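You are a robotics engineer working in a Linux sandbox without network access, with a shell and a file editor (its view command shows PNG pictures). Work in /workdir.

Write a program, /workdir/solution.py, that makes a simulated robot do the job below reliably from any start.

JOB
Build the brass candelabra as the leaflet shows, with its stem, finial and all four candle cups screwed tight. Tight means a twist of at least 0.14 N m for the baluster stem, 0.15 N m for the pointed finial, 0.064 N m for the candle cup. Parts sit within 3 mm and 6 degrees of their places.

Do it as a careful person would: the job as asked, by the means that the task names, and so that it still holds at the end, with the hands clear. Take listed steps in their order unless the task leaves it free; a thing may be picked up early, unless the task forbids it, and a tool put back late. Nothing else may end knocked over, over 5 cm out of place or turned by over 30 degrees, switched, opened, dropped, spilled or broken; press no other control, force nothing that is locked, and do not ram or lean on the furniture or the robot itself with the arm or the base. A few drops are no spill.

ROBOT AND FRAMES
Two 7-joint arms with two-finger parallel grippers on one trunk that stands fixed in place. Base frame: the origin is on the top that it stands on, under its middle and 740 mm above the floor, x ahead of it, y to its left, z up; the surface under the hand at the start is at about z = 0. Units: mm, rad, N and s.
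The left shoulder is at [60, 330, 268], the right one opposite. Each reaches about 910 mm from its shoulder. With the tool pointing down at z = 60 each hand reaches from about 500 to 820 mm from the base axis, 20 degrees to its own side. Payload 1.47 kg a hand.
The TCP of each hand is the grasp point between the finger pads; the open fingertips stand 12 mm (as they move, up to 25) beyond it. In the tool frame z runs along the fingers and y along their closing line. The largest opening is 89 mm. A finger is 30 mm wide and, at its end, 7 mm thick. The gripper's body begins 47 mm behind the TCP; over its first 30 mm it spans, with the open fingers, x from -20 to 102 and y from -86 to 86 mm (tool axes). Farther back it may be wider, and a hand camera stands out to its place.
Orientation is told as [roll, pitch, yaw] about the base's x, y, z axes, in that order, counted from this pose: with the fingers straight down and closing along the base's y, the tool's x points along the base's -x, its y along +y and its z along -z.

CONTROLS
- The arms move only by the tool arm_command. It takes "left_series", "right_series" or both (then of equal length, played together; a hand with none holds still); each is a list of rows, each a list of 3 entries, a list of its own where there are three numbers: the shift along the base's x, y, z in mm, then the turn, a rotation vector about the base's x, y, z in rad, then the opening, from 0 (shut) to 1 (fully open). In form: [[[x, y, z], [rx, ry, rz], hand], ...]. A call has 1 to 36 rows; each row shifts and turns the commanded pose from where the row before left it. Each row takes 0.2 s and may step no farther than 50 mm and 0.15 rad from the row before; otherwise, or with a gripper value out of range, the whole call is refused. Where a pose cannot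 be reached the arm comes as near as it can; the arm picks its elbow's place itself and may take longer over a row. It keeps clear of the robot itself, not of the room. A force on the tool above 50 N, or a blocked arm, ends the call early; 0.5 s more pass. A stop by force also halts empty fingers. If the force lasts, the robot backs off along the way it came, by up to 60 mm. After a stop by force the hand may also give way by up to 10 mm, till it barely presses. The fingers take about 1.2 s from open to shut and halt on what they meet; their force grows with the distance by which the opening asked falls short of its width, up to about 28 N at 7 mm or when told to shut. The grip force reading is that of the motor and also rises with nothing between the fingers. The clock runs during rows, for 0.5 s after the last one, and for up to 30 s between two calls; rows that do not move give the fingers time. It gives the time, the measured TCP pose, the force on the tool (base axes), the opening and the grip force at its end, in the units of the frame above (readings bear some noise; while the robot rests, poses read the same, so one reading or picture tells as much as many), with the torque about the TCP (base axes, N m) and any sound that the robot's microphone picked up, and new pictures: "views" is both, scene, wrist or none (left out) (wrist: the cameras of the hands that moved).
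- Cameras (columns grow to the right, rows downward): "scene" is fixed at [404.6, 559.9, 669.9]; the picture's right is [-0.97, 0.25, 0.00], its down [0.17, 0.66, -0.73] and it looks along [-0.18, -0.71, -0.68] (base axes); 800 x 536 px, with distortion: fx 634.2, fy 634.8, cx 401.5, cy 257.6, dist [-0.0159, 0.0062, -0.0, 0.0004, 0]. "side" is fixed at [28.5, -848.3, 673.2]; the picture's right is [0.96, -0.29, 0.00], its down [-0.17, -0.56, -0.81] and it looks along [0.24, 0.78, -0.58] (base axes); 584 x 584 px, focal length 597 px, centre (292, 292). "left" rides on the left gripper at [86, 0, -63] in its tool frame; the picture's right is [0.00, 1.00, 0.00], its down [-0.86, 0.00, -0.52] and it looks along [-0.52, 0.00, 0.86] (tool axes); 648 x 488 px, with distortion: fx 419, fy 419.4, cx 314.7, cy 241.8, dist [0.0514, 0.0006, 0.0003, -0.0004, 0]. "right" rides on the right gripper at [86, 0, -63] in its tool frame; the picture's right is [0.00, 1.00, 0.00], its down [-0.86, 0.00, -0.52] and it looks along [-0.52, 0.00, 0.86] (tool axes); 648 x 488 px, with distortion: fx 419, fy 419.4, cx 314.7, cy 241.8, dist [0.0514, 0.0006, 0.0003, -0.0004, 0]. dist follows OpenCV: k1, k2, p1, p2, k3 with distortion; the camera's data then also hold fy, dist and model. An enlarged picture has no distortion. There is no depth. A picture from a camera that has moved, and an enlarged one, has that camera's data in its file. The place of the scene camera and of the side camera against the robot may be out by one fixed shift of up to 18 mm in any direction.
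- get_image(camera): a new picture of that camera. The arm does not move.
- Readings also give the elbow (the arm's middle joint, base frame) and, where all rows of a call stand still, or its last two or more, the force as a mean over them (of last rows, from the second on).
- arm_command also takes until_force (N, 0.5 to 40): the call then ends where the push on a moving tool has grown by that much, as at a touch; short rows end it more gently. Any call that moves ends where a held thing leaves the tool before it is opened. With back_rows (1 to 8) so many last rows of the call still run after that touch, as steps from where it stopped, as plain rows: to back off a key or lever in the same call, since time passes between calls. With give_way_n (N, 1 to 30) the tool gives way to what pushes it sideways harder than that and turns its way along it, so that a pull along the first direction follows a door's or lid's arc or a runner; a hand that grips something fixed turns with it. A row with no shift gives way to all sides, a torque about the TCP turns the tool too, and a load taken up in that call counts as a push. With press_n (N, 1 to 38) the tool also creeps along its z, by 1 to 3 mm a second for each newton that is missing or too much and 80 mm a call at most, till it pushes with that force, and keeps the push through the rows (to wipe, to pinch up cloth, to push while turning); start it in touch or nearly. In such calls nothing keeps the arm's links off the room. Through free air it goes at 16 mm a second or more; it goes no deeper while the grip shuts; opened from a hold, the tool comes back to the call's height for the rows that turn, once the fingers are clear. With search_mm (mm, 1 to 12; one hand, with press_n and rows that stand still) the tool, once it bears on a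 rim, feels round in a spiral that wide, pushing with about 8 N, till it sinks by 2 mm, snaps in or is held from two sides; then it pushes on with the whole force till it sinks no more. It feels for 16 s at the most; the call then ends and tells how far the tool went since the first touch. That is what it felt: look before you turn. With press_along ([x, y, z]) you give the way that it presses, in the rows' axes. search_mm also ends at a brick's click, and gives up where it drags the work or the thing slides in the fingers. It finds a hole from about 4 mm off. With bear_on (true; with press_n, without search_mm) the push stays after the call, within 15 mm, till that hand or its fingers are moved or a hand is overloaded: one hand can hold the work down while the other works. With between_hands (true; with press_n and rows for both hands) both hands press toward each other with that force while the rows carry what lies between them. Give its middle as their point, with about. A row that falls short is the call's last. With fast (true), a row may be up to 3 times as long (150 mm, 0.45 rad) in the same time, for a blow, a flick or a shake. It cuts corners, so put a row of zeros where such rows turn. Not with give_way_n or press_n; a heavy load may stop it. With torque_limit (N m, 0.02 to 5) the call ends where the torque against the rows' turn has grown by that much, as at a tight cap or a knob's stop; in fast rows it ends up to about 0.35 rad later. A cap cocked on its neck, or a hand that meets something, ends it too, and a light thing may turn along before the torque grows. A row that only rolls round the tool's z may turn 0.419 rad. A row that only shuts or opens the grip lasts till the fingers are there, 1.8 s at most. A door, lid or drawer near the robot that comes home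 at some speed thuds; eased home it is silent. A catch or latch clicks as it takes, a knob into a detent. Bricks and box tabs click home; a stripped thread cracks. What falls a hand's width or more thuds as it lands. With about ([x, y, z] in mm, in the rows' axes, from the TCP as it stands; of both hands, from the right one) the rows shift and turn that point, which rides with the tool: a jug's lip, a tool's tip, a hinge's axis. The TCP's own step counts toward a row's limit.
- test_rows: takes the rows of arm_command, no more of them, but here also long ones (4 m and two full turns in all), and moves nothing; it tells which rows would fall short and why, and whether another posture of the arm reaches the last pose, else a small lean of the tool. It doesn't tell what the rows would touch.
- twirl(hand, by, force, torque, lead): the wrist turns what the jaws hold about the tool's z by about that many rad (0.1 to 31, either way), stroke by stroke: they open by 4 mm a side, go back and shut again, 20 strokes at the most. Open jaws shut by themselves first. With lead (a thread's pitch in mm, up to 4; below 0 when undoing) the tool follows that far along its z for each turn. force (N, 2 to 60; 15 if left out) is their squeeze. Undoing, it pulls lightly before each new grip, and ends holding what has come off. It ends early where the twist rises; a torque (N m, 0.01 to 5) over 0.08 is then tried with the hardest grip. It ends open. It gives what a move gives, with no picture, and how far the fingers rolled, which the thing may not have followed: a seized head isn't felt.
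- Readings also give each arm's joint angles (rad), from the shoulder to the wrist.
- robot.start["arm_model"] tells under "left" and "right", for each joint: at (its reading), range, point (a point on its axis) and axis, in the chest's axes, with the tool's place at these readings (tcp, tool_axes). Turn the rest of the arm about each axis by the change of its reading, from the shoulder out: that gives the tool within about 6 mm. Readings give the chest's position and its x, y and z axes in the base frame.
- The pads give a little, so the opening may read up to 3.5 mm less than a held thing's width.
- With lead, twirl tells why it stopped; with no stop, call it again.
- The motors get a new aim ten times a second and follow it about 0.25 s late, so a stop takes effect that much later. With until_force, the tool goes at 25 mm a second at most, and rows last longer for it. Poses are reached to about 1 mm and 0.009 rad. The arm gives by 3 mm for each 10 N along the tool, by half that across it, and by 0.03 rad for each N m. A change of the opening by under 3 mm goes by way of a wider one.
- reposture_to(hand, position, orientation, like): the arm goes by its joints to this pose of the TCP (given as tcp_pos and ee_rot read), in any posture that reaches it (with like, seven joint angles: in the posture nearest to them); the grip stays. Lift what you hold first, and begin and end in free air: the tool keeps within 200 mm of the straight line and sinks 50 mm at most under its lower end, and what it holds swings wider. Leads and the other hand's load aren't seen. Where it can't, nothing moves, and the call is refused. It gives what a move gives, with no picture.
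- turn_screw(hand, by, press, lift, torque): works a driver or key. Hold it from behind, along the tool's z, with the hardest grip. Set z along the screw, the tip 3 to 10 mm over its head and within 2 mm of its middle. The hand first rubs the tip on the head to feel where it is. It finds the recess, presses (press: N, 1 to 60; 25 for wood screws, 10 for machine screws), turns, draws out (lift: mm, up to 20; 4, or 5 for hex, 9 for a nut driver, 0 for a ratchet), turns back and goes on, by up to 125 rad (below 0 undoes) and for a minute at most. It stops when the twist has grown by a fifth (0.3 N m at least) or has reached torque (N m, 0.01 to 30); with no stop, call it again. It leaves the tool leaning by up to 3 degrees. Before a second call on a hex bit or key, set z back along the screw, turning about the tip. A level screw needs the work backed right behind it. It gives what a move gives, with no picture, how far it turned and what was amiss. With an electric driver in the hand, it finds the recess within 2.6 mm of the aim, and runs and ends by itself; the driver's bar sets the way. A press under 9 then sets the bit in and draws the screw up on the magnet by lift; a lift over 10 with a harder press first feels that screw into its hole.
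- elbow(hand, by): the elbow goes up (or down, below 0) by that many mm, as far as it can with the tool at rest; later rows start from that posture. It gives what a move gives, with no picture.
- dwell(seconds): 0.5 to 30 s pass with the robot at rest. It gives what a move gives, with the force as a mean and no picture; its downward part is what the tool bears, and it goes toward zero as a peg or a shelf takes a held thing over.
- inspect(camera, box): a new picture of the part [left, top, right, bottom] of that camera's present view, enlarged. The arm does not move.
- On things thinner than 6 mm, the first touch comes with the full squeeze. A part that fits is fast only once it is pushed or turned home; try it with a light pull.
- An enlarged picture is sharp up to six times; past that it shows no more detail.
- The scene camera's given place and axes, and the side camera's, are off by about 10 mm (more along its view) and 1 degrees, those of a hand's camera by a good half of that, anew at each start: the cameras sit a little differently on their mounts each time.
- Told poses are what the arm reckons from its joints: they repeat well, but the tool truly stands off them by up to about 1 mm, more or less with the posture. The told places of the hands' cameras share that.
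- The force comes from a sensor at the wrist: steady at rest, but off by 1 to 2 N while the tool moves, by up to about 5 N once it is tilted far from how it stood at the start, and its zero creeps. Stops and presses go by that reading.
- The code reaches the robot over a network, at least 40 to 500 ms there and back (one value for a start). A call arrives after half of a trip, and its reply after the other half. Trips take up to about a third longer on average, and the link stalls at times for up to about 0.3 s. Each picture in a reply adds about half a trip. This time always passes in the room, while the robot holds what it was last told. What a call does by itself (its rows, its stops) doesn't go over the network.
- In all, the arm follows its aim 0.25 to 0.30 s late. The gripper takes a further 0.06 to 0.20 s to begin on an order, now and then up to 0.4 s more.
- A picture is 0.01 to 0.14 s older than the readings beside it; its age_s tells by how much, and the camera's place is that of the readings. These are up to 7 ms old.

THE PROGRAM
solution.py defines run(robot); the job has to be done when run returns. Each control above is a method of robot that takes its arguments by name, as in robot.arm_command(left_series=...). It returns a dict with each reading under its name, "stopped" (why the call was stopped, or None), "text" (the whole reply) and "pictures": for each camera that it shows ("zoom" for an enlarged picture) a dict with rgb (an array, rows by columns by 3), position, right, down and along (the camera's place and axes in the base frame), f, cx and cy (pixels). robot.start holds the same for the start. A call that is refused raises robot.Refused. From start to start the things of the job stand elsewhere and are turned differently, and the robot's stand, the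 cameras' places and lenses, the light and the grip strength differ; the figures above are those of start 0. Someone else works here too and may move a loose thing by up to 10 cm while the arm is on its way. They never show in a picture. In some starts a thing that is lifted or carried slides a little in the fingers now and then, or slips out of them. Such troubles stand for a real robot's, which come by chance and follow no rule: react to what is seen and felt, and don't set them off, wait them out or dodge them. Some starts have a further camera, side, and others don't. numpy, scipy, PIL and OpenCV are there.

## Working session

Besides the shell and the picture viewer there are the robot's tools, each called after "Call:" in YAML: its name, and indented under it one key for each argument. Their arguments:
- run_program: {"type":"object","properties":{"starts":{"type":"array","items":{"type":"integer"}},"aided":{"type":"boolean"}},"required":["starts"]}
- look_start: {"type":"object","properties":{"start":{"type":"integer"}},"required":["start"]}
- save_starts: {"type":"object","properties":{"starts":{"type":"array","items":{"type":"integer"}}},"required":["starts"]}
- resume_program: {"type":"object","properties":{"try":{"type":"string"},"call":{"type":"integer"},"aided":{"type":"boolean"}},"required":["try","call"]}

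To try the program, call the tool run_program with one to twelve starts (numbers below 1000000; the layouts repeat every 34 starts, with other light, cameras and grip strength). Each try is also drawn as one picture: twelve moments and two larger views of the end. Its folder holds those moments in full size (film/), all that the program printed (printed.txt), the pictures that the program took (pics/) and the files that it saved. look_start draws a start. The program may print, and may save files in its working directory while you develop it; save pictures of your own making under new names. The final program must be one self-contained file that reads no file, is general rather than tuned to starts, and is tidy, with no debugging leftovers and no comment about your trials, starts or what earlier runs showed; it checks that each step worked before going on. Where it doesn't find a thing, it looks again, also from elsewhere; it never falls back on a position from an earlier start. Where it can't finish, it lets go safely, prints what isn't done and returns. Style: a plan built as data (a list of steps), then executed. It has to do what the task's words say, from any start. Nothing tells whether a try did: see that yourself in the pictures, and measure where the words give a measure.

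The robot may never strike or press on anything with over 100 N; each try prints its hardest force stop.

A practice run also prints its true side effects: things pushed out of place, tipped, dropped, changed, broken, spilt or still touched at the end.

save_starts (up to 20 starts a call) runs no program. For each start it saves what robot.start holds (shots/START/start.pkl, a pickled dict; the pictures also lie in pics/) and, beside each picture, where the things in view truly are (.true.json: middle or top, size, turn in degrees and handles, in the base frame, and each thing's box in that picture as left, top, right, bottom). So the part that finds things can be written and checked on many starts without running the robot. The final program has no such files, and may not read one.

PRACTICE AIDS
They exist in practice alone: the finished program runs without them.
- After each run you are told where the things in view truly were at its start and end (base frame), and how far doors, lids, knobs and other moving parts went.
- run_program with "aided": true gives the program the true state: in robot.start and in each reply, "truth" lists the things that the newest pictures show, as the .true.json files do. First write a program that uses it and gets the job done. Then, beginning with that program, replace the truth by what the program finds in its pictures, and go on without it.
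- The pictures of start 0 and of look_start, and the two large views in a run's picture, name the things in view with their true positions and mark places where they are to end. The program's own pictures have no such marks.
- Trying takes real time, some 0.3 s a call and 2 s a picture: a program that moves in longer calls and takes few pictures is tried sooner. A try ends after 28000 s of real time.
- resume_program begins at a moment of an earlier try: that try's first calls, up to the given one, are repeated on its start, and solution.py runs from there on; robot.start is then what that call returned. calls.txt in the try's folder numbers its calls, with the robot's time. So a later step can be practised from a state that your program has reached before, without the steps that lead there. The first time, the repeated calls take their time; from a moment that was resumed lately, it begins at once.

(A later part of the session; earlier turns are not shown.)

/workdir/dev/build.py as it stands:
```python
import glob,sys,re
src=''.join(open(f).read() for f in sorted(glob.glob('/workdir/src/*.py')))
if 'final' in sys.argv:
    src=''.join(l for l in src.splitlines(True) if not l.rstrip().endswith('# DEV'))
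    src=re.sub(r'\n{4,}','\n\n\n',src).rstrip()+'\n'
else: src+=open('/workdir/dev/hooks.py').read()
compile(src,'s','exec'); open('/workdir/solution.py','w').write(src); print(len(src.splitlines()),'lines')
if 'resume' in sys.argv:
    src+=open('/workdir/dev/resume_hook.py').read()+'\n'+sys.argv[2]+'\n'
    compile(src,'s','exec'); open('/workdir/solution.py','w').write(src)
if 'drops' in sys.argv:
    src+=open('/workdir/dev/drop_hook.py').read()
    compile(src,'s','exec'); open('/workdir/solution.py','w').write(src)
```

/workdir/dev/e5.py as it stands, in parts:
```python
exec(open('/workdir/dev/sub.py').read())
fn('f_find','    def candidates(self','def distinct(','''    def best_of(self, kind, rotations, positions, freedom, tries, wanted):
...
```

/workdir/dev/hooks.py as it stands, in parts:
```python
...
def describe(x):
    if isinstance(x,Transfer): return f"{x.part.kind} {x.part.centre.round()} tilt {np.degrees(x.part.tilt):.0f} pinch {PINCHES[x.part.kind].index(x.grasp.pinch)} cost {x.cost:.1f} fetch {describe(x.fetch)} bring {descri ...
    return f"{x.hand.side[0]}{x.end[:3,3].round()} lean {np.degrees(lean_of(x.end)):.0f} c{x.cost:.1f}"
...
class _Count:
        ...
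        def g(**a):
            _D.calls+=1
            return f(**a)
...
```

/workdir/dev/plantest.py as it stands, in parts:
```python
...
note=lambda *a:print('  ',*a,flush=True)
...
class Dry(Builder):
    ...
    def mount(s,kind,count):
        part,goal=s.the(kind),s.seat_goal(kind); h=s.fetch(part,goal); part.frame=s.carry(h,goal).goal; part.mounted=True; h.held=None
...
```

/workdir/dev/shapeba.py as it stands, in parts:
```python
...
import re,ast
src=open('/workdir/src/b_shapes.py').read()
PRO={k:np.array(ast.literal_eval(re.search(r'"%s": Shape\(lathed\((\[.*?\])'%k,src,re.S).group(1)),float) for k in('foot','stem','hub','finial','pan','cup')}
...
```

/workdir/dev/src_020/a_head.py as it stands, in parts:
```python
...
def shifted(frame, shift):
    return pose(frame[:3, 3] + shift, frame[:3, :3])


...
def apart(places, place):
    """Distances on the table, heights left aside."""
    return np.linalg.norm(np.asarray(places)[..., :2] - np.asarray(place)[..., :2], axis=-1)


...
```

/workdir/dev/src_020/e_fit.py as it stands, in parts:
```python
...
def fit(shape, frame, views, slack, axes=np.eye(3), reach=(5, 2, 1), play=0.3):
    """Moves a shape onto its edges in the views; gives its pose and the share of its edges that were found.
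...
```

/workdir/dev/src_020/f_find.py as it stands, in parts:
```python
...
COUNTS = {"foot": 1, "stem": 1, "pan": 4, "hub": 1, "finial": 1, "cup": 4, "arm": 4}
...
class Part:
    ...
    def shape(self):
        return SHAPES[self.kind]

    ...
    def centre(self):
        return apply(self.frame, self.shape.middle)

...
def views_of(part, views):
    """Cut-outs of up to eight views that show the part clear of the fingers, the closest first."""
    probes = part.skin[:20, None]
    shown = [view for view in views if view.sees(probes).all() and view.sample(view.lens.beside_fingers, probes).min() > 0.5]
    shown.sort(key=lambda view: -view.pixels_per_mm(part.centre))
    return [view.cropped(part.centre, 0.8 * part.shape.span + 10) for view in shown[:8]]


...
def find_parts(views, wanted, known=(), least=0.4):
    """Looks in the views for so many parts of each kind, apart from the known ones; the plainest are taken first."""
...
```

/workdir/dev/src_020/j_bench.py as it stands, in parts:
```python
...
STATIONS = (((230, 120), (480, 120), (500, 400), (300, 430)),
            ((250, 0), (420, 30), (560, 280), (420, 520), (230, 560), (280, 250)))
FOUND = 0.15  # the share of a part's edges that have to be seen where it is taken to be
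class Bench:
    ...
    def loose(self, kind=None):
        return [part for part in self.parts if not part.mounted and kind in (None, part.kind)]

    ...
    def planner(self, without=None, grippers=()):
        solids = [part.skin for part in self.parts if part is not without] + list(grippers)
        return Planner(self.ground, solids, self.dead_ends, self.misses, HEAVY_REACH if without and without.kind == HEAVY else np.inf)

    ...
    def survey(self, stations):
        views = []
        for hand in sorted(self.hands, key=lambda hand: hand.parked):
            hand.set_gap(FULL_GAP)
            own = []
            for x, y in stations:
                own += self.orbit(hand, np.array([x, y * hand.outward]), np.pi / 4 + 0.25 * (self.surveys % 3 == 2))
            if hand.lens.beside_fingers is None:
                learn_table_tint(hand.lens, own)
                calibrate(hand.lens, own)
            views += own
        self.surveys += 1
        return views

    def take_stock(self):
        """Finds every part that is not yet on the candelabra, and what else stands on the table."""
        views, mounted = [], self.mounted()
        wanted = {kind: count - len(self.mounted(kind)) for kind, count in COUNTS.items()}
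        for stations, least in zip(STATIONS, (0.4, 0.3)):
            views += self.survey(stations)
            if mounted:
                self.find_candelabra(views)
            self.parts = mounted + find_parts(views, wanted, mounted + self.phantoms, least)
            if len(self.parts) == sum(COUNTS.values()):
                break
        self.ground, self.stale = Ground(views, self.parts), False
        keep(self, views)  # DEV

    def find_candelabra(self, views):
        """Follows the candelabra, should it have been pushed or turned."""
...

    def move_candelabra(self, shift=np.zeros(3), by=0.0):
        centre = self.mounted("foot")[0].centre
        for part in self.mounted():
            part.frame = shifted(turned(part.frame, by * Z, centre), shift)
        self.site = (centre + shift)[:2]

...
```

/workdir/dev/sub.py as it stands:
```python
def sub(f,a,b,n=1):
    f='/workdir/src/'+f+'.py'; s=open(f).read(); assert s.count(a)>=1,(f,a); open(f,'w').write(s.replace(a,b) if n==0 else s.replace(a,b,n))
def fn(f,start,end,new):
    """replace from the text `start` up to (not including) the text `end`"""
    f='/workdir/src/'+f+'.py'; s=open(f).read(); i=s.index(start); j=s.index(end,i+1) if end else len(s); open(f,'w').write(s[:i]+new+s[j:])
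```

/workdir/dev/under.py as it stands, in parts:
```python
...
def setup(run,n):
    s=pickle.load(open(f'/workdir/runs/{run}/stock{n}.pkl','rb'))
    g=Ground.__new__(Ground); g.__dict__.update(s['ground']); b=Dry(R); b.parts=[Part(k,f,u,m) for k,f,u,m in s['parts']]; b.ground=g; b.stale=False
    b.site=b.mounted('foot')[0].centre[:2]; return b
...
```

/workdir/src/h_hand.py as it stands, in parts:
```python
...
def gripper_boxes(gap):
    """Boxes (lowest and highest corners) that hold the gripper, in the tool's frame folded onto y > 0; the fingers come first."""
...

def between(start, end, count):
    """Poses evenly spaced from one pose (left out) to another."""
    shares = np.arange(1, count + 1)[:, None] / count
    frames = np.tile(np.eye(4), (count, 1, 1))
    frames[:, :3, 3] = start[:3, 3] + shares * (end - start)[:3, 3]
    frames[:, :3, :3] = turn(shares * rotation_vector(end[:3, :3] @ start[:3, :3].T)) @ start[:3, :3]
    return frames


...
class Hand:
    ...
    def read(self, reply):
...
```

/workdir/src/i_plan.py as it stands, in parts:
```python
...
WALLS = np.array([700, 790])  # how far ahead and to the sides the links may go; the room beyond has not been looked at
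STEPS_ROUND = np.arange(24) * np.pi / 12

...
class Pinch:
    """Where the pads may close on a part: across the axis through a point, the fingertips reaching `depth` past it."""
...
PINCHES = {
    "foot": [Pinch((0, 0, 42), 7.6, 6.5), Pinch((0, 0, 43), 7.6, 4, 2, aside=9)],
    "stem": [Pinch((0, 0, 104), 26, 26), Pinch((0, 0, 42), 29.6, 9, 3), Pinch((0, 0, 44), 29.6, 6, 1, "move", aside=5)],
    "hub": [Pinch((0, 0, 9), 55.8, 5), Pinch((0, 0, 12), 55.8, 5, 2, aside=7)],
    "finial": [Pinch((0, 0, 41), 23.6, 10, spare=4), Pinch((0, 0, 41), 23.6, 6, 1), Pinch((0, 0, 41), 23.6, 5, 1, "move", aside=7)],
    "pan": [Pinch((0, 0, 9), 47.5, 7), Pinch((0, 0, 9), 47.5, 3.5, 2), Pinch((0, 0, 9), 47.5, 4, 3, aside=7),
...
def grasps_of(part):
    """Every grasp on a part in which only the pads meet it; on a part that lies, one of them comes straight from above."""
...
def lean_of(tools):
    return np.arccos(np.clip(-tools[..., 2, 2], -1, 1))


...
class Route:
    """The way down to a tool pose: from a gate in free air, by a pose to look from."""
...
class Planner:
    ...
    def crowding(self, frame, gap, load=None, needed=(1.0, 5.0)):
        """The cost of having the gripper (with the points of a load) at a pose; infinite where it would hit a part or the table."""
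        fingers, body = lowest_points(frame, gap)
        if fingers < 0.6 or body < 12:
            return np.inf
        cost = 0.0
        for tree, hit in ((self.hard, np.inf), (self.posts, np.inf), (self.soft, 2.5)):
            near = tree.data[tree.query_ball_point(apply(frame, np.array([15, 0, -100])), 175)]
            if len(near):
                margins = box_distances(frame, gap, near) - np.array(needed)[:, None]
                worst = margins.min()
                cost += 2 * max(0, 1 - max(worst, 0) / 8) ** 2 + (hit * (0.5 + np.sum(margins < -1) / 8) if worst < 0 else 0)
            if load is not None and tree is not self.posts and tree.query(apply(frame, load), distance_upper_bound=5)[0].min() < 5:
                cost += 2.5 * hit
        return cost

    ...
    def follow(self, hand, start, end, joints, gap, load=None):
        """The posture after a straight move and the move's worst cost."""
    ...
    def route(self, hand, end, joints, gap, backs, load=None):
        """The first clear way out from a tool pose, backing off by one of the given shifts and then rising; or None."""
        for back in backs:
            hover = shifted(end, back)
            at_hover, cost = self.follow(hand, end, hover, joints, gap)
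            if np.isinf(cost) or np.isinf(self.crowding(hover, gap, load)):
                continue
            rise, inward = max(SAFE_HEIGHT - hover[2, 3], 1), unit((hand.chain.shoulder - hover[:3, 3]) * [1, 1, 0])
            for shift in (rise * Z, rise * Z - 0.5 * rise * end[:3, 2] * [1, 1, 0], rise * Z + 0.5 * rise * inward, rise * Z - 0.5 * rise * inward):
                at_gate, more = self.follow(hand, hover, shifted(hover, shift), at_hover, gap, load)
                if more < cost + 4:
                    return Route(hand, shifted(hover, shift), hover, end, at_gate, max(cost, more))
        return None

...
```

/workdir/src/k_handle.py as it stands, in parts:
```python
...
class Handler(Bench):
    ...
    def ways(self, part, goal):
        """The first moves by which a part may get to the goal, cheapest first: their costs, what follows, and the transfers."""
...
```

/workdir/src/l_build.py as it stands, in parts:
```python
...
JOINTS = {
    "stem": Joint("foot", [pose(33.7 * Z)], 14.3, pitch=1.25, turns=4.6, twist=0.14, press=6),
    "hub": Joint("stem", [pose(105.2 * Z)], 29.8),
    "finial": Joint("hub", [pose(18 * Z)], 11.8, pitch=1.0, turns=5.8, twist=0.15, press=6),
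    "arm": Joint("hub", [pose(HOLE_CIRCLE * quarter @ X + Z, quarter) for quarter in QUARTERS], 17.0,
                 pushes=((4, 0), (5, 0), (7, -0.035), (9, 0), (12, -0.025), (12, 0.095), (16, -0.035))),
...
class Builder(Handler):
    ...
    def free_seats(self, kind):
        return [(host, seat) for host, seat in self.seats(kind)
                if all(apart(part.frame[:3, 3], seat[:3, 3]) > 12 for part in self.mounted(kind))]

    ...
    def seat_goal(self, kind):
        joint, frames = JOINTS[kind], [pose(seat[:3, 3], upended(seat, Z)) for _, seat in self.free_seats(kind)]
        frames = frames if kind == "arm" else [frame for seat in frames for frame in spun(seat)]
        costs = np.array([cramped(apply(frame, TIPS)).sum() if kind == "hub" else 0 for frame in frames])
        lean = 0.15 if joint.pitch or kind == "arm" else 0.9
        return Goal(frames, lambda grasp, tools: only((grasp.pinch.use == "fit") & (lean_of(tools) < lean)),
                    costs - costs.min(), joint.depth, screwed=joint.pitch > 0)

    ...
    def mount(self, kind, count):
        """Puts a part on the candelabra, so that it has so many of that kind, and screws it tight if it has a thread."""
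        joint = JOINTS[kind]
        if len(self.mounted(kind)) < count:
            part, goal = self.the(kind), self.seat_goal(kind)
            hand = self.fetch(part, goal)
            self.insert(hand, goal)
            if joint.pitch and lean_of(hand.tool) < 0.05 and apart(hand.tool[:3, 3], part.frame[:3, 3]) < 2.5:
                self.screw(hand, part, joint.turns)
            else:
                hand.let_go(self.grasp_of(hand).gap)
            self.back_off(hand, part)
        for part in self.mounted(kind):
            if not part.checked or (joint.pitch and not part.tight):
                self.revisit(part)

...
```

View /workdir/start0/pics/000_side.png

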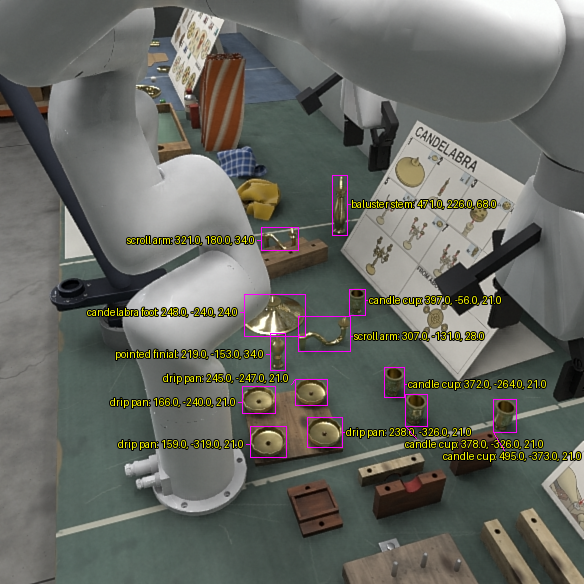

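```bash
cd /workdir; cp -r src dev/src_022; cat > /tmp/ed.py <<'EOF'
exec(open('dev/sub.py').read())
sub('h_hand','''def between(start, end, count):''','''def farthest_ahead(tool, gap):
    return tool[0, 3] + (gripper_boxes(gap) * [tool[0, 0], abs(tool[0, 1]), tool[0, 2]]).max(1).sum(1).max()


def between(start, end, count):''')
sub('i_plan','''STEPS_ROUND = np.arange(24)''','''GRIPPER_AHEAD, GATE_AHEAD = 730, 605  # the same for any point of a gripper, and for its TCP where it swings and rolls freely
STEPS_ROUND = np.arange(24)''')
sub('i_plan','''        if fingers < 0.6 or body < 12:
''','''        if fingers < 0.6 or body < 12 or farthest_ahead(frame, gap) > GRIPPER_AHEAD:
''')
sub('i_plan','''            for shift in (rise * Z, rise * Z - 0.5 * rise * end[:3, 2] * [1, 1, 0], rise * Z + 0.5 * rise * inward, rise * Z - 0.5 * rise * inward):
                at_gate, more = self.follow(hand, hover, shifted(hover, shift), at_hover, gap, load)
                if more < cost + 4:
                    return Route(hand, shifted(hover, shift), hover, end, at_gate, max(cost, more))
''','''            for aside in (np.zeros(3), -end[:3, 2] * [1, 1, 0], inward, -inward):
                gate = shifted(hover, rise * (Z + 0.5 * aside))
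                gate[0, 3] = min(gate[0, 3], GATE_AHEAD)
                at_gate, more = self.follow(hand, hover, gate, at_hover, gap, load)
                if more < cost + 4:
                    return Route(hand, gate, hover, end, at_gate, max(cost, more))
''')
sub('j_bench','''        views, mounted = [], self.mounted()
        wanted = {kind: count - len(self.mounted(kind)) for kind, count in COUNTS.items()}
        for stations, least in zip(STATIONS, (0.4, 0.3)):
            views += self.survey(stations)
            if mounted:
                self.find_candelabra(views)
            self.parts = mounted + find_parts(views, wanted, mounted + self.phantoms, least)
''','''        views = []
        for stations, least in zip(STATIONS, (0.4, 0.3)):
            views += self.survey(stations)
            if self.mounted():
                self.find_candelabra(views)
                self.check_pans(views)
            mounted, wanted = self.mounted(), {kind: count - len(self.mounted(kind)) for kind, count in COUNTS.items()}
            self.parts = mounted + find_parts(views, wanted, mounted + self.phantoms, least)
''')
sub('j_bench','''    def move_candelabra(self''','''    def check_pans(self, views):
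        """Counts a pan as loose again if it has been knocked off its arm before a cup could hold it."""
        for pan in self.mounted("pan"):
            own = views_of(pan, views)
            if own and all(apart(cup.centre, pan.centre) > 15 for cup in self.mounted("cup")):
                pan.mounted = fit(pan.shape, pan.frame, own, (3, 3, 1, 0.1, 0.1, 10), play=0.6)[1] > 0.7 * FOUND
                note("PAN", pan.centre, len(own), round(fit(pan.shape, pan.frame, own, (3, 3, 1, 0.1, 0.1, 10), play=0.6)[1], 2))  # DEV

    def move_candelabra(self''')
sub('l_build','''        joint = JOINTS[kind]
        if len(self.mounted(kind)) < count:
''','''        joint = JOINTS[kind]
        if kind in ("pan", "cup"):
            for number in range(len(self.mounted("pan")) + 1, count if kind == "pan" else COUNTS["pan"] + 1):
                self.mount("pan", number)
        if len(self.mounted(kind)) < count:
''')
EOF
python3 /tmp/ed.py; cat src/k_handle.py; grep -n "def views_of" -A14 src/*.py; grep -n "def find_parts" -A50 src/f_find.py; cat dev/under.py
```

```text
# ---------------------------------------------------------------- picking up, carrying and setting down

MEETING_POINT = np.array([370.0, 0.0, 335.0])
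CLEAR_OF_SITE = 190.0
GIVE = np.array([0.15, 0.15, 0.3])  # mm for each N


def spun(frame):
    """A pose in every turn about its own z."""
    return [frame @ pose(rotation=turn(Z * by)) for by in STEPS_ROUND]


def upended(frame, axis, own=Z):
    """The rotation of a pose, tipped the shortest way till its z, or another line of its own, lies along the axis."""
    line = frame[:3, :3] @ own
    return turn(unit(np.cross(line, axis)) * angle(line, axis)) @ frame[:3, :3]


def cramped(places):
    """The cost of working over places, for their nearness to the robot."""
    return sum(5 * ramp((220 if post[1] else 205) - apart(places, post), 0, 50) for post in POSTS)


def slid(part, pivot, axes, view):
    """A held part as one view shows it. That tells little of distances, so a slide counts the less, the less it is a fall."""
    slack = (0.5 + 2 * abs(axes[2, 0]), 0.3, 3, 0.7, 2, 1)

    def seen_from(guess, reach=(4, 2, 1)):
        return Part(part.kind, *fit(part.shape, guess, [view], slack, axes, reach, play=0.2))

    def likelihood(guess):
        shift = guess.centre - part.centre
        return guess.support / (1 + 0.07 * max(0, shift[2]) + 0.04 * length(shift[:2]))

    seen = seen_from(part.frame)
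    if seen.support > 2.3 * FOUND:
        return seen
    slides = itertools.product((-8, -4, 0, 4, 8), (-10, -5, 0, 5, 10, 15, 20), (-0.45, -0.3, -0.15, 0, 0.15, 0.3, 0.45))
    rough = [seen_from(shifted(turned(part.frame, by * axes[:, 1], pivot), axes @ (x, 0, z)), (4,)) for x, z, by in slides]
    other = max((seen_from(guess.frame) for guess in sorted(rough, key=likelihood)[-16:]), key=likelihood)
    return other if likelihood(other) > 1.25 * likelihood(seen) else seen


class Handler(Bench):
    """Moves loose parts about."""

    def pick(self, transfer):
        """Takes a part up; tells whether that could be done as planned."""
        part, grasp, hand = transfer.part, transfer.grasp, transfer.fetch.hand
        note("PICK", describe(transfer))  # DEV
        hand.opening = grasp.gap / FULL_GAP
        if not self.enter(transfer.fetch):
            return False
        planned = part.frame
        self.locate(hand, part)
        end = (part.frame if part.kind == "arm" else pose(part.frame[:3, 3], upended(planned, part.frame[:3, 2]))) @ grasp.tool
        back = excess_depth(end, grasp.gap)
        if back > 2 or np.isinf(self.planner(part, self.giver()).crowding(backed_off(end, back), grasp.gap - 2)):
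            note("TOO NEAR", back)  # DEV
            return False
        self.grip(hand, part, backed_off(end, back), grasp.pinch)
        giver = self.other(hand)
        if giver.presents:
            giver.let_go(giver.pinch.width + 9)
            giver.go(backed_off(giver.tool, 80), step=20)
            giver.way_out = []
        hand.go(shifted(hand.tool, 20 * Z), step=5)
        return True

    def grip(self, hand, part, end, pinch):
        """Goes the last of the way to a grasp, or till the fingertips touch just short of it, and shuts the fingers on the part."""
        near, rest = hand.move(backed_off(end, 35), guard=8, settle=1), hand.force
        arrived = near and (hand.move(end, step=6, guard=7) or hand.move(end, step=2, guard=7))
        if not hand.is_at(end):
            self.misses.append(end)
            raise Setback(f"the hand met something on its way to the {part.kind}")
        pressing = max(0, (rest - hand.force) @ end[:3, 2])
        if arrived and pressing < 2.5:
            hand.move(end, settle=1)
        else:
            note("TOUCH", pressing, (end - hand.tool)[:3, 3])  # DEV
            hand.command([(-(0.7 + GIVE[2] * pressing) * end[:3, 2], np.zeros(3)), Hand.STILL])
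        hand.set_gap(0)
        if not (max(2.5, pinch.width - 4.5) < hand.gap < pinch.width + (3 if pinch.use == "fit" else 4.5)):
            self.misses.append(end)
            note("GAP", hand.gap)  # DEV
            hand.set_gap(max(hand.gap, pinch.width) + 12)
            raise Setback(f"the fingers did not shut on the {part.kind}")
        off = apply(inverse(end), hand.tool[:3, 3]) * [1, 0, 1]
        hand.held, hand.hold, hand.pinch = part, shifted(inverse(end) @ part.frame, -off), pinch

    def check_grasp(self, hand):
        """Looks how the part sits in the fingers, where it may have slid or turned."""
        part, axes = hand.held, hand.tool[:3, :3]
        view = self.shot(hand, part.centre - 8 * Z, 0.5 * part.shape.span + 22)
        seen = slid(part, apply(part.frame, np.array(hand.pinch.point, float)), axes, view)
        record(part, seen, [view], "hold", axes)  # DEV
        moved = (seen.skin - part.skin) @ axes * [1, 1, 0.6]
        if seen.support > FOUND and np.linalg.norm(moved, axis=1).max() > (3 if part.kind == "arm" else 2):
            hand.hold, part.frame = inverse(hand.tool) @ seen.frame, seen.frame

    def grasp_of(self, hand):
        return Grasp(inverse(hand.hold), hand.pinch)

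    def carry(self, hand, goal):
        """Brings the part in the hand to the hover over the goal; gives the route."""
        for _ in range(5):
            route = self.planner(hand.held).bring(hand, hand.held, self.grasp_of(hand), goal)
            if not route:
                break
            note("BRING", describe(route))  # DEV
            if self.enter(route):
                self.check_grasp(hand)
                return route
        raise Setback(f"there is no way to bring the {hand.held.kind} there")

    def carry_low(self, hand, target):
        """Carries the part in the hand over a place, just above what lies between; tells whether there was such a way."""
        part = hand.held
        planner, load = self.planner(part), apply(hand.hold, part.shape.skin)
        for height in (20, 40, 65, 95):
            way = [shifted(frame, (height - frame[2, 3]) * Z) @ inverse(hand.hold) for frame in (part.frame, target)]
            if planner.follow(hand, *way, hand.joints, float(hand.gap), load)[1] < 9 and hand.can_move(*way):
                hand.way_out = []
                hand.go(*way, step=15)
                self.check_grasp(hand)
                return True
        return False

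    def rests(self, part):
        """The rotations in which a part may be set down, each with a cost; last of all, as it hangs from an upright tool."""
        rests = [(np.eye(3), 0)]
        if part.kind == "arm":
            rests += [(upended(np.eye(4), Z, unit(side * Y + 0.14 * Z)), 3) for side in (1, -1)]
        elif part.tilt > 0.3:
            rests += [(upended(part.frame, X) if part.kind == "cup" and part.tilt > 2.2 else part.frame[:3, :3], 8)]
        return rests + [(TOOL_DOWN @ hand.hold[:3, :3], 15) for hand in self.hands if hand.held is part]

    def free_spots(self, part):
        """Flat, open places away from the site and from where a part is, with room at its top for a leaning hand if it lies."""
        places, radius = self.ground.places[::5, ::5].reshape(-1, 2), part.shape.skin[:, :2].std(0).max() * 1.7
        others = cKDTree(np.concatenate([other.skin[:, :2] for other in self.parts if other is not part] + [[(-1e3, 0)]]))
        space, room = others.query(places)[0] - radius, self.ground.at(self.ground.room, places) - radius
        costs = (cramped(places) + cramped(places - [30, 0]) + 2 * ramp(60 - space, 0, 45) + ramp(35 - room, 0, 25)
                 + 3 * ramp(170 - self.ground.at(self.ground.elbow_room, places), 0, 80) + apart(places, part.centre) / 1000
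                 + 2 * ramp(CLEAR_OF_SITE + radius + 15 - apart(places, self.site), 0, 40) + 2 * ramp(places[:, 0], 480, 560)
                 + sum(0.8 * ramp(apart(places, hand.chain.shoulder), 580, 680) for hand in self.hands)
                 + sum(2 * (apart(places, miss[:3, 3]) < 70) for miss in self.misses) + (apart(places, part.centre) < 60))
        costs[(space < 15) | (room < 8) | (apart(places, self.site) < CLEAR_OF_SITE - 25 + radius)] = 100
        spots, frames, frame_costs = [], [], []
        for hand in [hand for hand in self.hands if hand.held is part] or self.hands:
            left = costs + 100 * (apart(places, hand.chain.shoulder) > 700)
            for _ in range(3):
                spots.append(left.argmin())
                left[apart(places, places[spots[-1]]) < 120] = 1000
        for spot, (rotation, extra) in itertools.product(set(spots), self.rests(part)):
            lowest = (part.shape.points @ rotation[2]).min()
            resting = pose(-np.r_[(rotation @ part.shape.middle)[:2], lowest - 1.5 * (extra > 0)], rotation)
            for frame in spun(pose((*places[spot], 0)))[::2]:
                beyond = apply(frame @ resting, np.outer((70, 110, 150), Z))[:, :2]
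                tight = ramp(60 - np.minimum(others.query(beyond)[0], self.ground.at(self.ground.room, beyond)), 0, 60).sum()
                frames.append(frame @ resting)
                frame_costs.append(costs[spot] + extra + tight * (extra > 4))
        may_topple = np.array([part.kind == "arm" and frame[2, 2] > 0.99 for frame in frames])
        return Goal(frames, lambda grasp, tools: only(lean_of(tools) < 1.1) + 3 * may_topple * (grasp.pinch.closing != FLANKS),
                    np.array(frame_costs))

    def lower_and_release(self, hand, frame):
        """Sets the part in the hand down on the table, in this pose."""
        part = hand.held
        end = frame @ inverse(hand.hold)
        hand.go(shifted(end, 25 * Z), settle=1)
        hand.move(shifted(end, 5 * Z), step=4, guard=6)
        for _ in range(3):
            hand.move(shifted(end, -5 * Z), step=1.5, guard=4)
            if hand.tool[2, 3] < end[2, 3] + 2.5:
                break
        hand.let_go(hand.pinch.width + 12)
        part.frame = shifted(part.frame, -part.skin[:, 2].min() * Z)
        self.rise(hand)

    def set_down(self, hand):
        goal = self.free_spots(hand.held)
        try:
            frame = self.carry(hand, goal).goal
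        except Setback:
            self.misses += goal.frames[::12]
            raise
        self.lower_and_release(hand, frame)

    def troubles(self, part):
        """How often things have gone wrong with a part where it is."""
        return sum(apart(miss[:3, 3], part.centre) < part.shape.span / 2 + 5 for miss in self.misses)

    def plan_and_pick(self, part, goal, hands=None):
        """Picks a part up so that it can be brought to the goal; gives the hand, or None."""
        for _ in range(5):
            transfer = self.planner(part, self.giver()).transfer(hands or self.hands, part, goal, self.planner(part))
            if not transfer:
                break
            if self.pick(transfer):
                return transfer.fetch.hand
        return None

    def set_aside(self, part):
        """Moves a part to a free spot; tells whether that was possible."""
        hand = self.plan_and_pick(part, self.free_spots(part)) if self.troubles(part) < 4 else None
        if hand:
            self.set_down(hand)
        return hand is not None

    def meeting(self, giver, part):
        """Where a hand holds a part out for the other one: an arm upright, by its peg or collar, or an overturned pan from below."""
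        takers = [apply(pinch.from_above(), gripper_points(20, 8)) for pinch in PINCHES["arm"][:2]]

        def rate(grasp, tools):
            if giver.held is part:
                cost = 0
            elif grasp.pinch.use != "pass":
                cost = np.inf
            elif part.kind == "arm":
                deep, shallow = (all(box_distances(grasp.tool, grasp.pinch.width, points).min(1) > (4, 6.5)) for points in takers)
                cost = only(shallow) + 2 * (not deep)
            else:
                cost = only(grasp.tool[2, 2] > 0.5)
            return cost + only((tools[:, 1, 2] * giver.outward < -0.55) & (lean_of(tools) < 2.15))

        held_out = pose(MEETING_POINT, turn(X * giver.outward * np.pi / 3 * (part.kind == "pan")))
        return Goal([frame @ pose(-part.shape.middle) for frame in spun(held_out)], rate, depth=-30, lean_weight=0.1)

    def hand_over(self, giver, goal):
        """Passes the part in a hand to the other hand; gives that one."""
        giver.go(self.carry(giver, self.meeting(giver, giver.held)).goal @ inverse(giver.hold), settle=1)
        giver.presents = True
        if not self.plan_and_pick(giver.held, goal, [self.other(giver)]):
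            raise Setback("the other hand cannot take the part over")
        return self.other(giver)

    def neighbours(self, part, within):
        """The loose parts within a distance of this one, the nearest first."""
        tree = cKDTree(part.skin)
        gaps = [(tree.query(other.skin)[0].min(), other) for other in self.loose() if other is not part and other.kind != "foot"]
        return [other for gap, other in sorted(gaps, key=lambda entry: entry[0]) if gap < within]

    def uncover(self, part):
        """Sets aside what leans on a part."""
        for other in self.neighbours(part, 5):
            if other.tilt > max(part.tilt, 0.1) or other.skin[:, 2].min() > part.skin[:, 2].min() + 4:
                self.set_aside(other)

    def ways(self, part, goal):
        """The first moves by which a part may get to the goal, cheapest first: their costs, what follows, and the transfers."""
        planner, ways = self.planner(part), []
        if transfer := planner.transfer(self.hands, part, goal):
            ways.append((transfer.cost, "fit", transfer))
        if not ways or ways[0][0] > 6:
            if transfer := planner.transfer(self.hands, part, self.free_spots(part)):
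                ways.append((transfer.cost + (4 if part.kind == "arm" else 3), "set down", transfer))
            for giver in self.hands if part.kind == "arm" or (part.kind == "pan" and part.tilt > 2) else ():
                if transfer := planner.transfer([giver], part, self.meeting(giver, part)):
                    at_meeting = self.planner(part, [apply(transfer.bring.end, gripper_points(transfer.grasp.pinch.width, 5))])
                    if onward := at_meeting.transfer([self.other(giver)], Part(part.kind, transfer.bring.goal), goal, planner):
                        extra = -8 if part.kind == "pan" else -1 if part.tilt > 0.6 else 4
                        ways.append((transfer.cost + onward.cost + extra, "hand over", transfer))
        return sorted(ways, key=lambda way: way[0])

    def take(self, part, goal):
        """Gets a part into a hand, by a grasp that suits the goal; gives the hand, or None."""
        self.uncover(part)
        relays = 0
        for _ in range(14):
            ways = [way for way in self.ways(part, goal) if relays < 3 or way[1] != "set down"]
            if (not ways or ways[0][0] > 16) and any(self.set_aside(other) for other in self.neighbours(part, 40)):
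                continue
            if not ways:
                break
            _, sequel, transfer = ways[0]
            hand = transfer.fetch.hand
            if self.pick(transfer):
                if sequel != "set down":
                    return hand if sequel == "fit" else self.hand_over(hand, goal)
                self.set_down(hand)
                relays += 1
        self.misses.append(pose(part.centre))
        return None
src/f_find.py:173:def views_of(part, views):
src/f_find.py-174-    """Cut-outs of up to eight views that show the part clear of the fingers, the closest first."""
src/f_find.py-175-    probes = part.skin[:20, None]
src/f_find.py-176-    shown = [view for view in views if view.sees(probes).all() and view.sample(view.lens.beside_fingers, probes).min() > 0.5]
src/f_find.py-177-    shown.sort(key=lambda view: -view.pixels_per_mm(part.centre))
src/f_find.py-178-    return [view.cropped(part.centre, 0.8 * part.shape.span + 10) for view in shown[:8]]
src/f_find.py-179-
src/f_find.py-180-
src/f_find.py-181-def best_fit(kind, frame, views, slack, **options):
src/f_find.py-182-    """Fits a part to the views, trying several turns where its holes or scallops make that matter."""
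src/f_find.py-183-    repeat, tries = {"hub": (np.pi / 2, 5), "pan": (np.pi / 6, 2)}.get(kind, (0, 1))
src/f_find.py-184-    starts = [frame @ pose(rotation=turn(Z * repeat * k / tries)) for k in range(tries)]
src/f_find.py-185-    frame, support = max((fit(SHAPES[kind], start, views, slack, **options) for start in starts), key=lambda fitted: fitted[1])
src/f_find.py-186-    return Part(kind, shifted(frame, max(0, -apply(frame, SHAPES[kind].points)[:, 2].min()) * Z), support)
src/f_find.py-187-
189:def find_parts(views, wanted, known=(), least=0.4):
190-    """Looks in the views for so many parts of each kind, apart from the known ones; the plainest are taken first."""
191-    volume, found = BrassVolume(views), []
192-    for part in known:
193-        volume.erase(part.shape, part.frame)
194-    for (upright, needed), kind in itertools.product(((True, 0.55), (False, 0.6), (False, 0.55), (True, least), (False, least)), wanted):
195-        missing = wanted[kind] - sum(part.kind == kind for part in found)
196-        if not missing or (upright and kind == "arm"):
197-            continue
198-        rated = []
199-        for score, frame in volume.candidates(kind, upright, missing + 3):
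200-            slack = (2, 2, 1, 0.1, 0.1, 10) if upright else (2, 2, 3, 5, 5, 5)
201-            part = best_fit(kind, frame, views_of(Part(kind, frame), views), slack, reach=(4, 2), play=0.6)
202-            rated.append((score * part.support / USUAL_RATING[kind], part))
203-        for rating, part in sorted(rated, key=lambda entry: -entry[0]):
204-            if DEBUG is not None:  # DEV
205-                DEBUG.append((rating, part))  # DEV
206-            if missing and rating > needed and not any(part.overlaps(other) for other in [*known, *found]):
207-                found.append(part)
208-                volume.erase(part.shape, part.frame)
209-                missing -= 1
210-    return found
import sys
args=sys.argv[1:]; sys.argv=sys.argv[:1]
__name__='x'
exec(open('/workdir/dev/plantest.py').read())
def setup(run,n):
    s=pickle.load(open(f'/workdir/runs/{run}/stock{n}.pkl','rb'))
    g=Ground.__new__(Ground); g.__dict__.update(s['ground']); b=Dry(R); b.parts=[Part(k,f,u,m) for k,f,u,m in s['parts']]; b.ground=g; b.stale=False
    b.site=b.mounted('foot')[0].centre[:2]; return b
if args and args[0]=='a':
    b=setup('021_start257',2); cup=b.loose('cup')[0]; print(cup.frame.round(2))
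    H=b.ground.heights; P=b.ground.places; m=apart(P,b.site)<200; print('soft heights near site',np.percentile(H[m],[50,90,99,100]))
    for by in (0,-0.35,-0.35,-0.35,-0.35):
        b.move_candelabra(by=by); t0=time.time(); w=b.ways(cup,b.seat_goal('cup'))
        print(by,[(round(c,1),s,describe(t)) for c,s,t in w],round(time.time()-t0,1),flush=True)
if args and args[0]=='b':
    rng=np.random.default_rng(1)
    for spec in args[1:]:
        run,n=spec.split(':')
        for kind in os.environ.get('K','cup pan arm').split():
            b=setup(run,int(n)); base=[p for p in b.mounted()]
            if kind!='cup': base=[p for p in base if p.kind!='cup']
            if kind=='arm': base=[p for p in base if p.kind!='pan']
            k=[p for p in base if p.kind==kind]
            if len(k)==4: base=[p for p in base if p is not k[-1]]
            line=f'{run} {b.site.round()} {kind}: '
            for r in (75,100,125,150):
                line+=f' r{r} '
                for a in np.arange(6)*np.pi/3+rng.uniform(0,1):
                    rot={'cup':turn(X*1.35),'pan':np.eye(3),'arm':turn(X*1.43)}[kind]; 
                    for _ in range(30):
                        f=pose((0,0,0),turn(Z*rng.uniform(0,6.3))@rot); p=Part(kind,f,0.3); p.frame=shifted(f,np.r_[b.site+r*np.array([np.cos(a),np.sin(a)])-p.centre[:2],-p.skin[:,2].min()])
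                        if apart(p.skin,b.site).min()>57: break
                    b.parts=[copy.copy(q) for q in base]+[p]; res='X'
                    for i in range(4):
                        if b.ways(p,b.seat_goal(kind)): res=str(i); break
                        b.move_candelabra(by=-0.37)
                    line+=res
            print(line,flush=True)
if args and args[0]=='c':
    rng=np.random.default_rng(1); b=setup('020_start219',3); base=b.mounted(); kind='cup'
    for a in np.arange(6)*np.pi/3+0.3:
        for _ in range(30):
            yaw=rng.uniform(0,6.3)
            f=pose((0,0,0),turn(Z*yaw)@turn(X*1.35)); p=Part(kind,f,0.3); p.frame=shifted(f,np.r_[b.site+77*np.array([np.cos(a),np.sin(a)])-p.centre[:2],-p.skin[:,2].min()])
            if apart(p.skin,b.site).min()>57: break
        b.parts=[copy.copy(q) for q in base]+[p]
        out=f'a {np.degrees(a):.0f} axis-rel {np.degrees((bearing(p.frame[:3,2])-a+np.pi)%(2*np.pi)-np.pi):.0f}: '
        for i in range(4):
            pl=b.planner(p); G=grasps_of(p); ok=[g for g in G if np.isfinite(pl.crowding(p.frame@g.tool,g.gap))]
            reach=rt=0
            for g in ok:
                for h in b.hands:
                    j,c=pl.postures(h,[p.frame@g.tool])
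                    if np.isfinite(c[0]):
                        reach+=1; end=p.frame@g.tool
                        rt+=bool(pl.route(h,end,j[0],g.gap,[-k*end[:3,2] for k in (130,190,80)],apply(inverse(g.tool),p.shape.skin[:150])))
            out+=f' [{len(G)} free {len(ok)} reach {reach} route {rt} ways {len(b.ways(p,b.seat_goal(kind)))}]'
            b.move_candelabra(by=-0.37)
        print(out,flush=True)
```

```bash
cd /workdir; grep -n -B2 -A8 "^class Part" src/*.py; grep -n '"pan"' src/b_shapes.py; cat > /tmp/ed.py <<'EOF'
exec(open('dev/sub.py').read())
fn('j_bench','''        views = []
        for stations, least in zip''','''        self.ground, self.stale = Ground''','''        views, mounted = [], self.mounted()
        for stations, least in zip(STATIONS, (0.4, 0.3)):
            views += self.survey(stations)
            if mounted:
                self.find_candelabra(views)
            gone = [part for part in mounted if part.kind == "pan" and self.seems_knocked_off(part, views)]
            fixed = [part for part in mounted if part not in gone]
            wanted = {kind: count - sum(part.kind == kind for part in fixed) for kind, count in COUNTS.items()}
            self.parts = fixed + find_parts(views, wanted, fixed + self.phantoms, least)
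            if len(self.parts) == sum(COUNTS.values()):
                break
        self.parts += gone[:wanted["pan"] - len(self.loose("pan"))]  # what is not found elsewhere may still be in its place
''')
fn('j_bench','''    def check_pans(self''','''    def move_candelabra(self''','''    def seems_knocked_off(self, pan, views):
        """Whether a pan that no cup holds yet is missing from its arm."""
        views = views_of(pan, views)
        if not views or any(apart(cup.centre, pan.centre) < 15 for cup in self.mounted("cup")):
            return False
        note("PAN", pan.centre, len(views), round(fit(pan.shape, pan.frame, views, (3, 3, 1, 0.1, 0.1, 10), play=0.6)[1], 2))  # DEV
        return fit(pan.shape, pan.frame, views, (3, 3, 1, 0.1, 0.1, 10), play=0.6)[1] < 0.8 * FOUND

''')
sub('l_build','''        if kind in ("pan", "cup"):
            for number in range(len(self.mounted("pan")) + 1, count if kind == "pan" else COUNTS["pan"] + 1):
                self.mount("pan", number)
        if len(self.mounted(kind)) < count:
''','''        if kind == "cup":
            self.mount("pan", COUNTS["pan"])  # a falling part may have knocked one off
        while len(self.mounted(kind)) < count:
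''')
sub('l_build','''"""Puts a part on the candelabra, so that it has so many of that kind, and screws it tight if it has a thread."""''','''"""Puts parts of a kind on the candelabra till it has so many, and screws them tight if they have a thread."""''')
EOF
python3 /tmp/ed.py; sed -n '/def take_stock/,/def move_candelabra/p' src/j_bench.py; python3 dev/build.py; cat > /tmp/t1.py <<'EOF'
import sys; sys.argv=sys.argv[:1]
exec(open('/workdir/dev/under.py').read())
import glob
for run in ('022_start276','022_start279','022_start289'):
    b=setup(run,16)
    for p in b.loose():
        if apart(p.centre,b.site)<150 and p.tilt>2.5:
            print(run,p.kind,p.centre.round(),apart(p.centre,b.site).round(),len(grasps_of(p)),flush=True)
            extra={'pan':[Pinch((0,0,6),47.5,2,5,"move",2,aside=7),Pinch((0,0,4),44,2,5,"move",2,aside=9)],'cup':[Pinch((0,0,8),20,4,5,"move",2),Pinch((0,0,22),27,5,5,"move",2)]}[p.kind]
            print(np.round([(z, np.hypot(*p.shape.points[np.abs(p.shape.points[:,2]-z)<0.6,:2].T).max()) for z in np.arange(0.5,p.shape.points[:,2].max(),1 if p.kind=='pan' else 3)],1).tolist())
            for i in range(4):
                pl=b.planner(p); G=grasps_of(p); ok=[g for g in G if np.isfinite(pl.crowding(p.frame@g.tool,g.gap))]
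                print('  ',i,len(G),'maxlean',np.degrees(max(lean_of(p.frame@g.tool) for g in G)).round(),'free',len(ok),[(round(c,1),s) for c,s,t in b.ways(p,b.seat_goal(p.kind))] if b.free_seats(p.kind) else 'noseat',flush=True)
                b.move_candelabra(by=-0.37)
EOF
timeout 200 python3 /tmp/t1.py
```

```text
src/f_find.py-140-
src/f_find.py-141-@dataclass(eq=False)
src/f_find.py:142:class Part:
src/f_find.py-143-    kind: str
src/f_find.py-144-    frame: np.ndarray
src/f_find.py-145-    support: float = 0.0
src/f_find.py-146-    mounted: bool = False
src/f_find.py-147-    tight: bool = False
src/f_find.py-148-    checked: bool = False  # seen in its seat since it was last let go
src/f_find.py-149-
src/f_find.py-150-    @property
84:    "pan": Shape(lathed([(3.8, 1), (3.8, 0), (21.8, 0), (24, 10), (22.4, 10), (20.8, 2.3), (3.8, 2.3), (3.8, 1)],
    def take_stock(self):
        """Finds every part that is not yet on the candelabra, and what else stands on the table."""
        views, mounted = [], self.mounted()
        for stations, least in zip(STATIONS, (0.4, 0.3)):
            views += self.survey(stations)
            if mounted:
                self.find_candelabra(views)
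            gone = [part for part in mounted if part.kind == "pan" and self.seems_knocked_off(part, views)]
            fixed = [part for part in mounted if part not in gone]
            wanted = {kind: count - sum(part.kind == kind for part in fixed) for kind, count in COUNTS.items()}
            self.parts = fixed + find_parts(views, wanted, fixed + self.phantoms, least)
            if len(self.parts) == sum(COUNTS.values()):
                break
        self.parts += gone[:wanted["pan"] - len(self.loose("pan"))]  # what is not found elsewhere may still be in its place
        self.ground, self.stale = Ground(views, self.parts), False
        keep(self, views)  # DEV

    def find_candelabra(self, views):
        """Follows the candelabra, should it have been pushed or turned."""
        foot = self.mounted("foot")[0]
        seen = self.refit(foot, views_of(foot, views), (3, 3, 1, 0.1, 0.1, 0.1), play=0.6)
        seen = seen if seen.support > FOUND else next(iter(find_parts(views, {"foot": 1})), foot)
        self.move_candelabra((seen.frame - foot.frame)[:3, 3] * [1, 1, 0])
        marks = self.mounted("arm") or self.mounted("hub")

        def seen_turned(by):
            fits = []
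            for part in marks[:2]:
                guess = Part(part.kind, turned(part.frame, by * Z, foot.centre))
                fits.append(fit(part.shape, guess.frame, views_of(guess, views)[:4], (2, 2, 1, 0.1, 0.1, 2), reach=(4, 2), play=0.6))
            more = np.mean([rotation_vector(frame[:3, :3] @ part.frame[:3, :3].T)[2] for (frame, _), part in zip(fits, marks)])
            return sum(support for _, support in fits) - 0.02 * abs(by), more

        if marks:
            self.move_candelabra(by=max(map(seen_turned, np.arange(-10, 11) * 0.075))[1])

    def seems_knocked_off(self, pan, views):
        """Whether a pan that no cup holds yet is missing from its arm."""
        views = views_of(pan, views)
        if not views or any(apart(cup.centre, pan.centre) < 15 for cup in self.mounted("cup")):
            return False
        note("PAN", pan.centre, len(views), round(fit(pan.shape, pan.frame, views, (3, 3, 1, 0.1, 0.1, 10), play=0.6)[1], 2))  # DEV
        return fit(pan.shape, pan.frame, views, (3, 3, 1, 0.1, 0.1, 10), play=0.6)[1] < 0.8 * FOUND

    def move_candelabra(self, shift=np.zeros(3), by=0.0):
2198 lines
022_start276 pan [383. -79.   5.] 109.0 24
Traceback (most recent call last):
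  File "/tmp/t1.py", line 10, in <module>
    print(np.round([(z, np.hypot(*p.shape.points[np.abs(p.shape.points[:,2]-z)<0.6,:2].T).max()) for z in np.arange(0.5,p.shape.points[:,2].max(),1 if p.kind=='pan' else 3)],1).tolist())
                        ~~~~~~~~~~~~~~~~~~~~~~~~~~~~~~~~~~~~~~~~~~~~~~~~~~~~~~~~~~~~~~~~~~~~~^^
    return umr_maximum(a, axis, None, out, keepdims, initial, where)
ValueError: zero-size array to reduction operation maximum which has no identity
```

```bash
cd /workdir; cat > /tmp/t1.py <<'EOF'
import sys; sys.argv=sys.argv[:1]
exec(open('/workdir/dev/under.py').read())
PINCHES['pan']+= [Pinch((0,0,4),46,1.5,6,"move",2,aside=11)]
PINCHES['cup']+= [Pinch((0,0,6),24,4,6,"move",2)]
print(open('/workdir/src/b_shapes.py').read()[-1800:])
for run in ('022_start276','022_start279','022_start289'):
    b=setup(run,16)
    for p in b.loose():
        if apart(p.centre,b.site)<150 and p.tilt>2.5:
            print(run,p.kind,p.centre.round(),apart(p.centre,b.site).round(),len(grasps_of(p)),flush=True)
            for i in range(4):
                pl=b.planner(p); G=grasps_of(p); ok=[g for g in G if np.isfinite(pl.crowding(p.frame@g.tool,g.gap))]
                print('  ',i,len(G),'leans',sorted({(PINCHES[p.kind].index(g.pinch),int(np.degrees(lean_of(p.frame@g.tool)).round(-1))) for g in G}),'free',len(ok),[(round(c,1),s,describe(t)) for c,s,t in b.ways(p,b.seat_goal(p.kind))] if b.free_seats(p.kind) else 'noseat',flush=True)
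                b.move_candelabra(by=-0.37)
EOF
timeout 200 python3 /tmp/t1.py
```

```text
, 26.5), (16, 31),
                          (15.1, 33.7), (3.8, 33.7), (3.8, 46.8), (3.1, 48), (0, 48)])),
    "stem": Shape(lathed([(0, 0), (15, 0), (15, 4.3), (10, 10.5), (10, 16), (11.4, 22), (14, 29), (14.7, 35), (14.8, 42),
                          (14, 48), (13, 55), (11.7, 62), (10.4, 70), (9, 78), (8, 86.5), (10.5, 90), (11.2, 92),
                          (8.5, 97), (9, 99), (13, 104), (13, 105.2), (2.9, 105.2), (2.9, 133), (2, 135), (0, 135)])),
    "hub": Shape(lathed([(3.2, 2), (3.2, 0), (26.5, 0), (27.9, 1.4), (27.9, 16.3), (26.5, 18), (3.2, 18), (3.2, 16)]),
                 *(lathed([(5, 18), (4, 18), (4, 0), (5, 0)], HOLE_CIRCLE * quarter @ X, square=True)
                   for quarter in QUARTERS)),
    "finial": Shape(lathed([(0, 0), (9.9, 0), (9.9, 3.4), (7, 7), (6.7, 18), (7.5, 21), (6, 26), (10, 33), (11.8, 38),
                            (11.8, 43), (9.9, 49), (5.7, 57.4), (1, 68), (0, 68)])),
    "arm": Shape(lathed([(0, 0), (3, 0), (4, 1.6), (4, 17), (5.5, 17), (5.5, 31.8), (0, 31.8)], square=True),
                 bent_tube([(5.3, 25.4), (17.3, 30.3), (21.7, 28.3), (32.2, 17.7), (41.6, 6.9), (47.2, 4.3), (60.2, 5.3),
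                            (64.9, 9.3), (71.2, 20.5), (71.7, 26.8), (71.7, 34)], 4.3),
                 lathed([(4.3, 34), (7, 36.8), (4.7, 39.8), (10, 43.3), (10, 46), (2.7, 46), (2.7, 57), (1.9, 58), (0, 58)],
                        ARM_REACH * X)),
    "pan": Shape(lathed([(3.8, 1), (3.8, 0), (21.8, 0), (24, 10), (22.4, 10), (20.8, 2.3), (3.8, 2.3), (3.8, 1)],
                        scallops=0.55)),
    "cup": Shape(lathed([(0, 0), (9.9, 0), (9.9, 3), (7.5, 6.5), (8, 9), (9.5, 12), (12.9, 15.6), (13.4, 22), (13.4, 30),
                         (13.8, 36), (14.4, 40), (14.4, 41.5), (11.4, 41.5), (11.4, 20), (0, 20)])),
}

022_start276 pan [383. -79.   5.] 109.0 240
   0 240 leans [(3, 0), (4, 0), (4, 10), (4, 20), (4, 30), (4, 40), (4, 50), (4, 60)] free 36 [(np.float64(21.2), 'set down', 'pan [383. -79.   5.] tilt 179 pinch 4 cost 18.2 fetch r[383. -80.  30.] lean 30 c0.4 bring r[439. 300.  32.] lean 30 c10.2')]
   1 240 leans [(3, 0), (4, 0), (4, 10), (4, 20), (4, 30), (4, 40), (4, 50), (4, 60)] free 30 [(np.float64(22.4), 'set down', 'pan [383. -79.   5.] tilt 179 pinch 4 cost 19.4 fetch l[383. -80.  30.] lean 30 c0.1 bring l[441. 300.  32.] lean 30 c10.5')]
   2 240 leans [(3, 0), (4, 0), (4, 10), (4, 20), (4, 30), (4, 40), (4, 50), (4, 60)] free 15 [(np.float64(24.3), 'set down', 'pan [383. -79.   5.] tilt 179 pinch 4 cost 21.3 fetch r[383. -80.  30.] lean 30 c1.0 bring r[440. 299.  32.] lean 30 c10.8')]
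   3 240 leans [(3, 0), (4, 0), (4, 10), (4, 20), (4, 30), (4, 40), (4, 50), (4, 60)] free 17 [(np.float64(22.0), 'set down', 'pan [383. -79.   5.] tilt 179 pinch 4 cost 19.0 fetch r[384. -78.  30.] lean 29 c0.1 bring r[439. 300.  32.] lean 29 c10.7')]
022_start279 pan [311. 146.   6.] 91.0 240
   0 240 leans [(3, 0), (4, 0), (4, 10), (4, 20), (4, 30), (4, 40), (4, 50), (4, 60)] free 10 [(np.float64(41.2), 'set down', 'pan [311. 146.   6.] tilt 177 pinch 4 cost 38.2 fetch r[311. 146.  31.] lean 28 c3.7 bring r[ 340. -140.   33.] lean 28 c10.6')]
   1 240 leans [(3, 0), (4, 0), (4, 10), (4, 20), (4, 30), (4, 40), (4, 50), (4, 60)] free 11 [(np.float64(32.4), 'set down', 'pan [311. 146.   6.] tilt 177 pinch 4 cost 29.4 fetch l[310. 148.  31.] lean 32 c6.5 bring l[442. 281.  32.] lean 32 c10.4')]
   2 240 leans [(3, 0), (4, 0), (4, 10), (4, 20), (4, 30), (4, 40), (4, 50), (4, 60)] free 24 [(np.float64(33.2), 'set down', 'pan [311. 146.   6.] tilt 177 pinch 4 cost 30.2 fetch l[310. 148.  31.] lean 32 c6.7 bring l[442. 281.  32.] lean 32 c10.4')]
   3 240 leans [(3, 0), (4, 0), (4, 10), (4, 20), (4, 30), (4, 40), (4, 50), (4, 60)] free 26 [(np.float64(34.6), 'set down', 'pan [311. 146.   6.] tilt 177 pinch 4 cost 31.6 fetch l[317. 145.  30.] lean 43 c2.3 bring l[ 346. -141.   32.] lean 43 c10.5')]
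022_start289 cup [246. 123.  21.] 121.0 792
   0 792 leans [(1, 0), (1, 10), (1, 20), (2, 0), (2, 10), (2, 20), (2, 30), (3, 0), (3, 10), (3, 20), (3, 30), (3, 40), (3, 50), (4, 0), (4, 10), (4, 20), (4, 30), (4, 40), (4, 50), (4, 60), (6, 0), (6, 10), (6, 20), (6, 30), (6, 40), (6, 50), (6, 60)] free 87 []
   1 792 leans [(1, 0), (1, 10), (1, 20), (2, 0), (2, 10), (2, 20), (2, 30), (3, 0), (3, 10), (3, 20), (3, 30), (3, 40), (3, 50), (4, 0), (4, 10), (4, 20), (4, 30), (4, 40), (4, 50), (4, 60), (6, 0), (6, 10), (6, 20), (6, 30), (6, 40), (6, 50), (6, 60)] free 134 []
   2 792 leans [(1, 0), (1, 10), (1, 20), (2, 0), (2, 10), (2, 20), (2, 30), (3, 0), (3, 10), (3, 20), (3, 30), (3, 40), (3, 50), (4, 0), (4, 10), (4, 20), (4, 30), (4, 40), (4, 50), (4, 60), (6, 0), (6, 10), (6, 20), (6, 30), (6, 40), (6, 50), (6, 60)] free 165 []
   3 792 leans [(1, 0), (1, 10), (1, 20), (2, 0), (2, 10), (2, 20), (2, 30), (3, 0), (3, 10), (3, 20), (3, 30), (3, 40), (3, 50), (4, 0), (4, 10), (4, 20), (4, 30), (4, 40), (4, 50), (4, 60), (6, 0), (6, 10), (6, 20), (6, 30), (6, 40), (6, 50), (6, 60)] free 133 []
```

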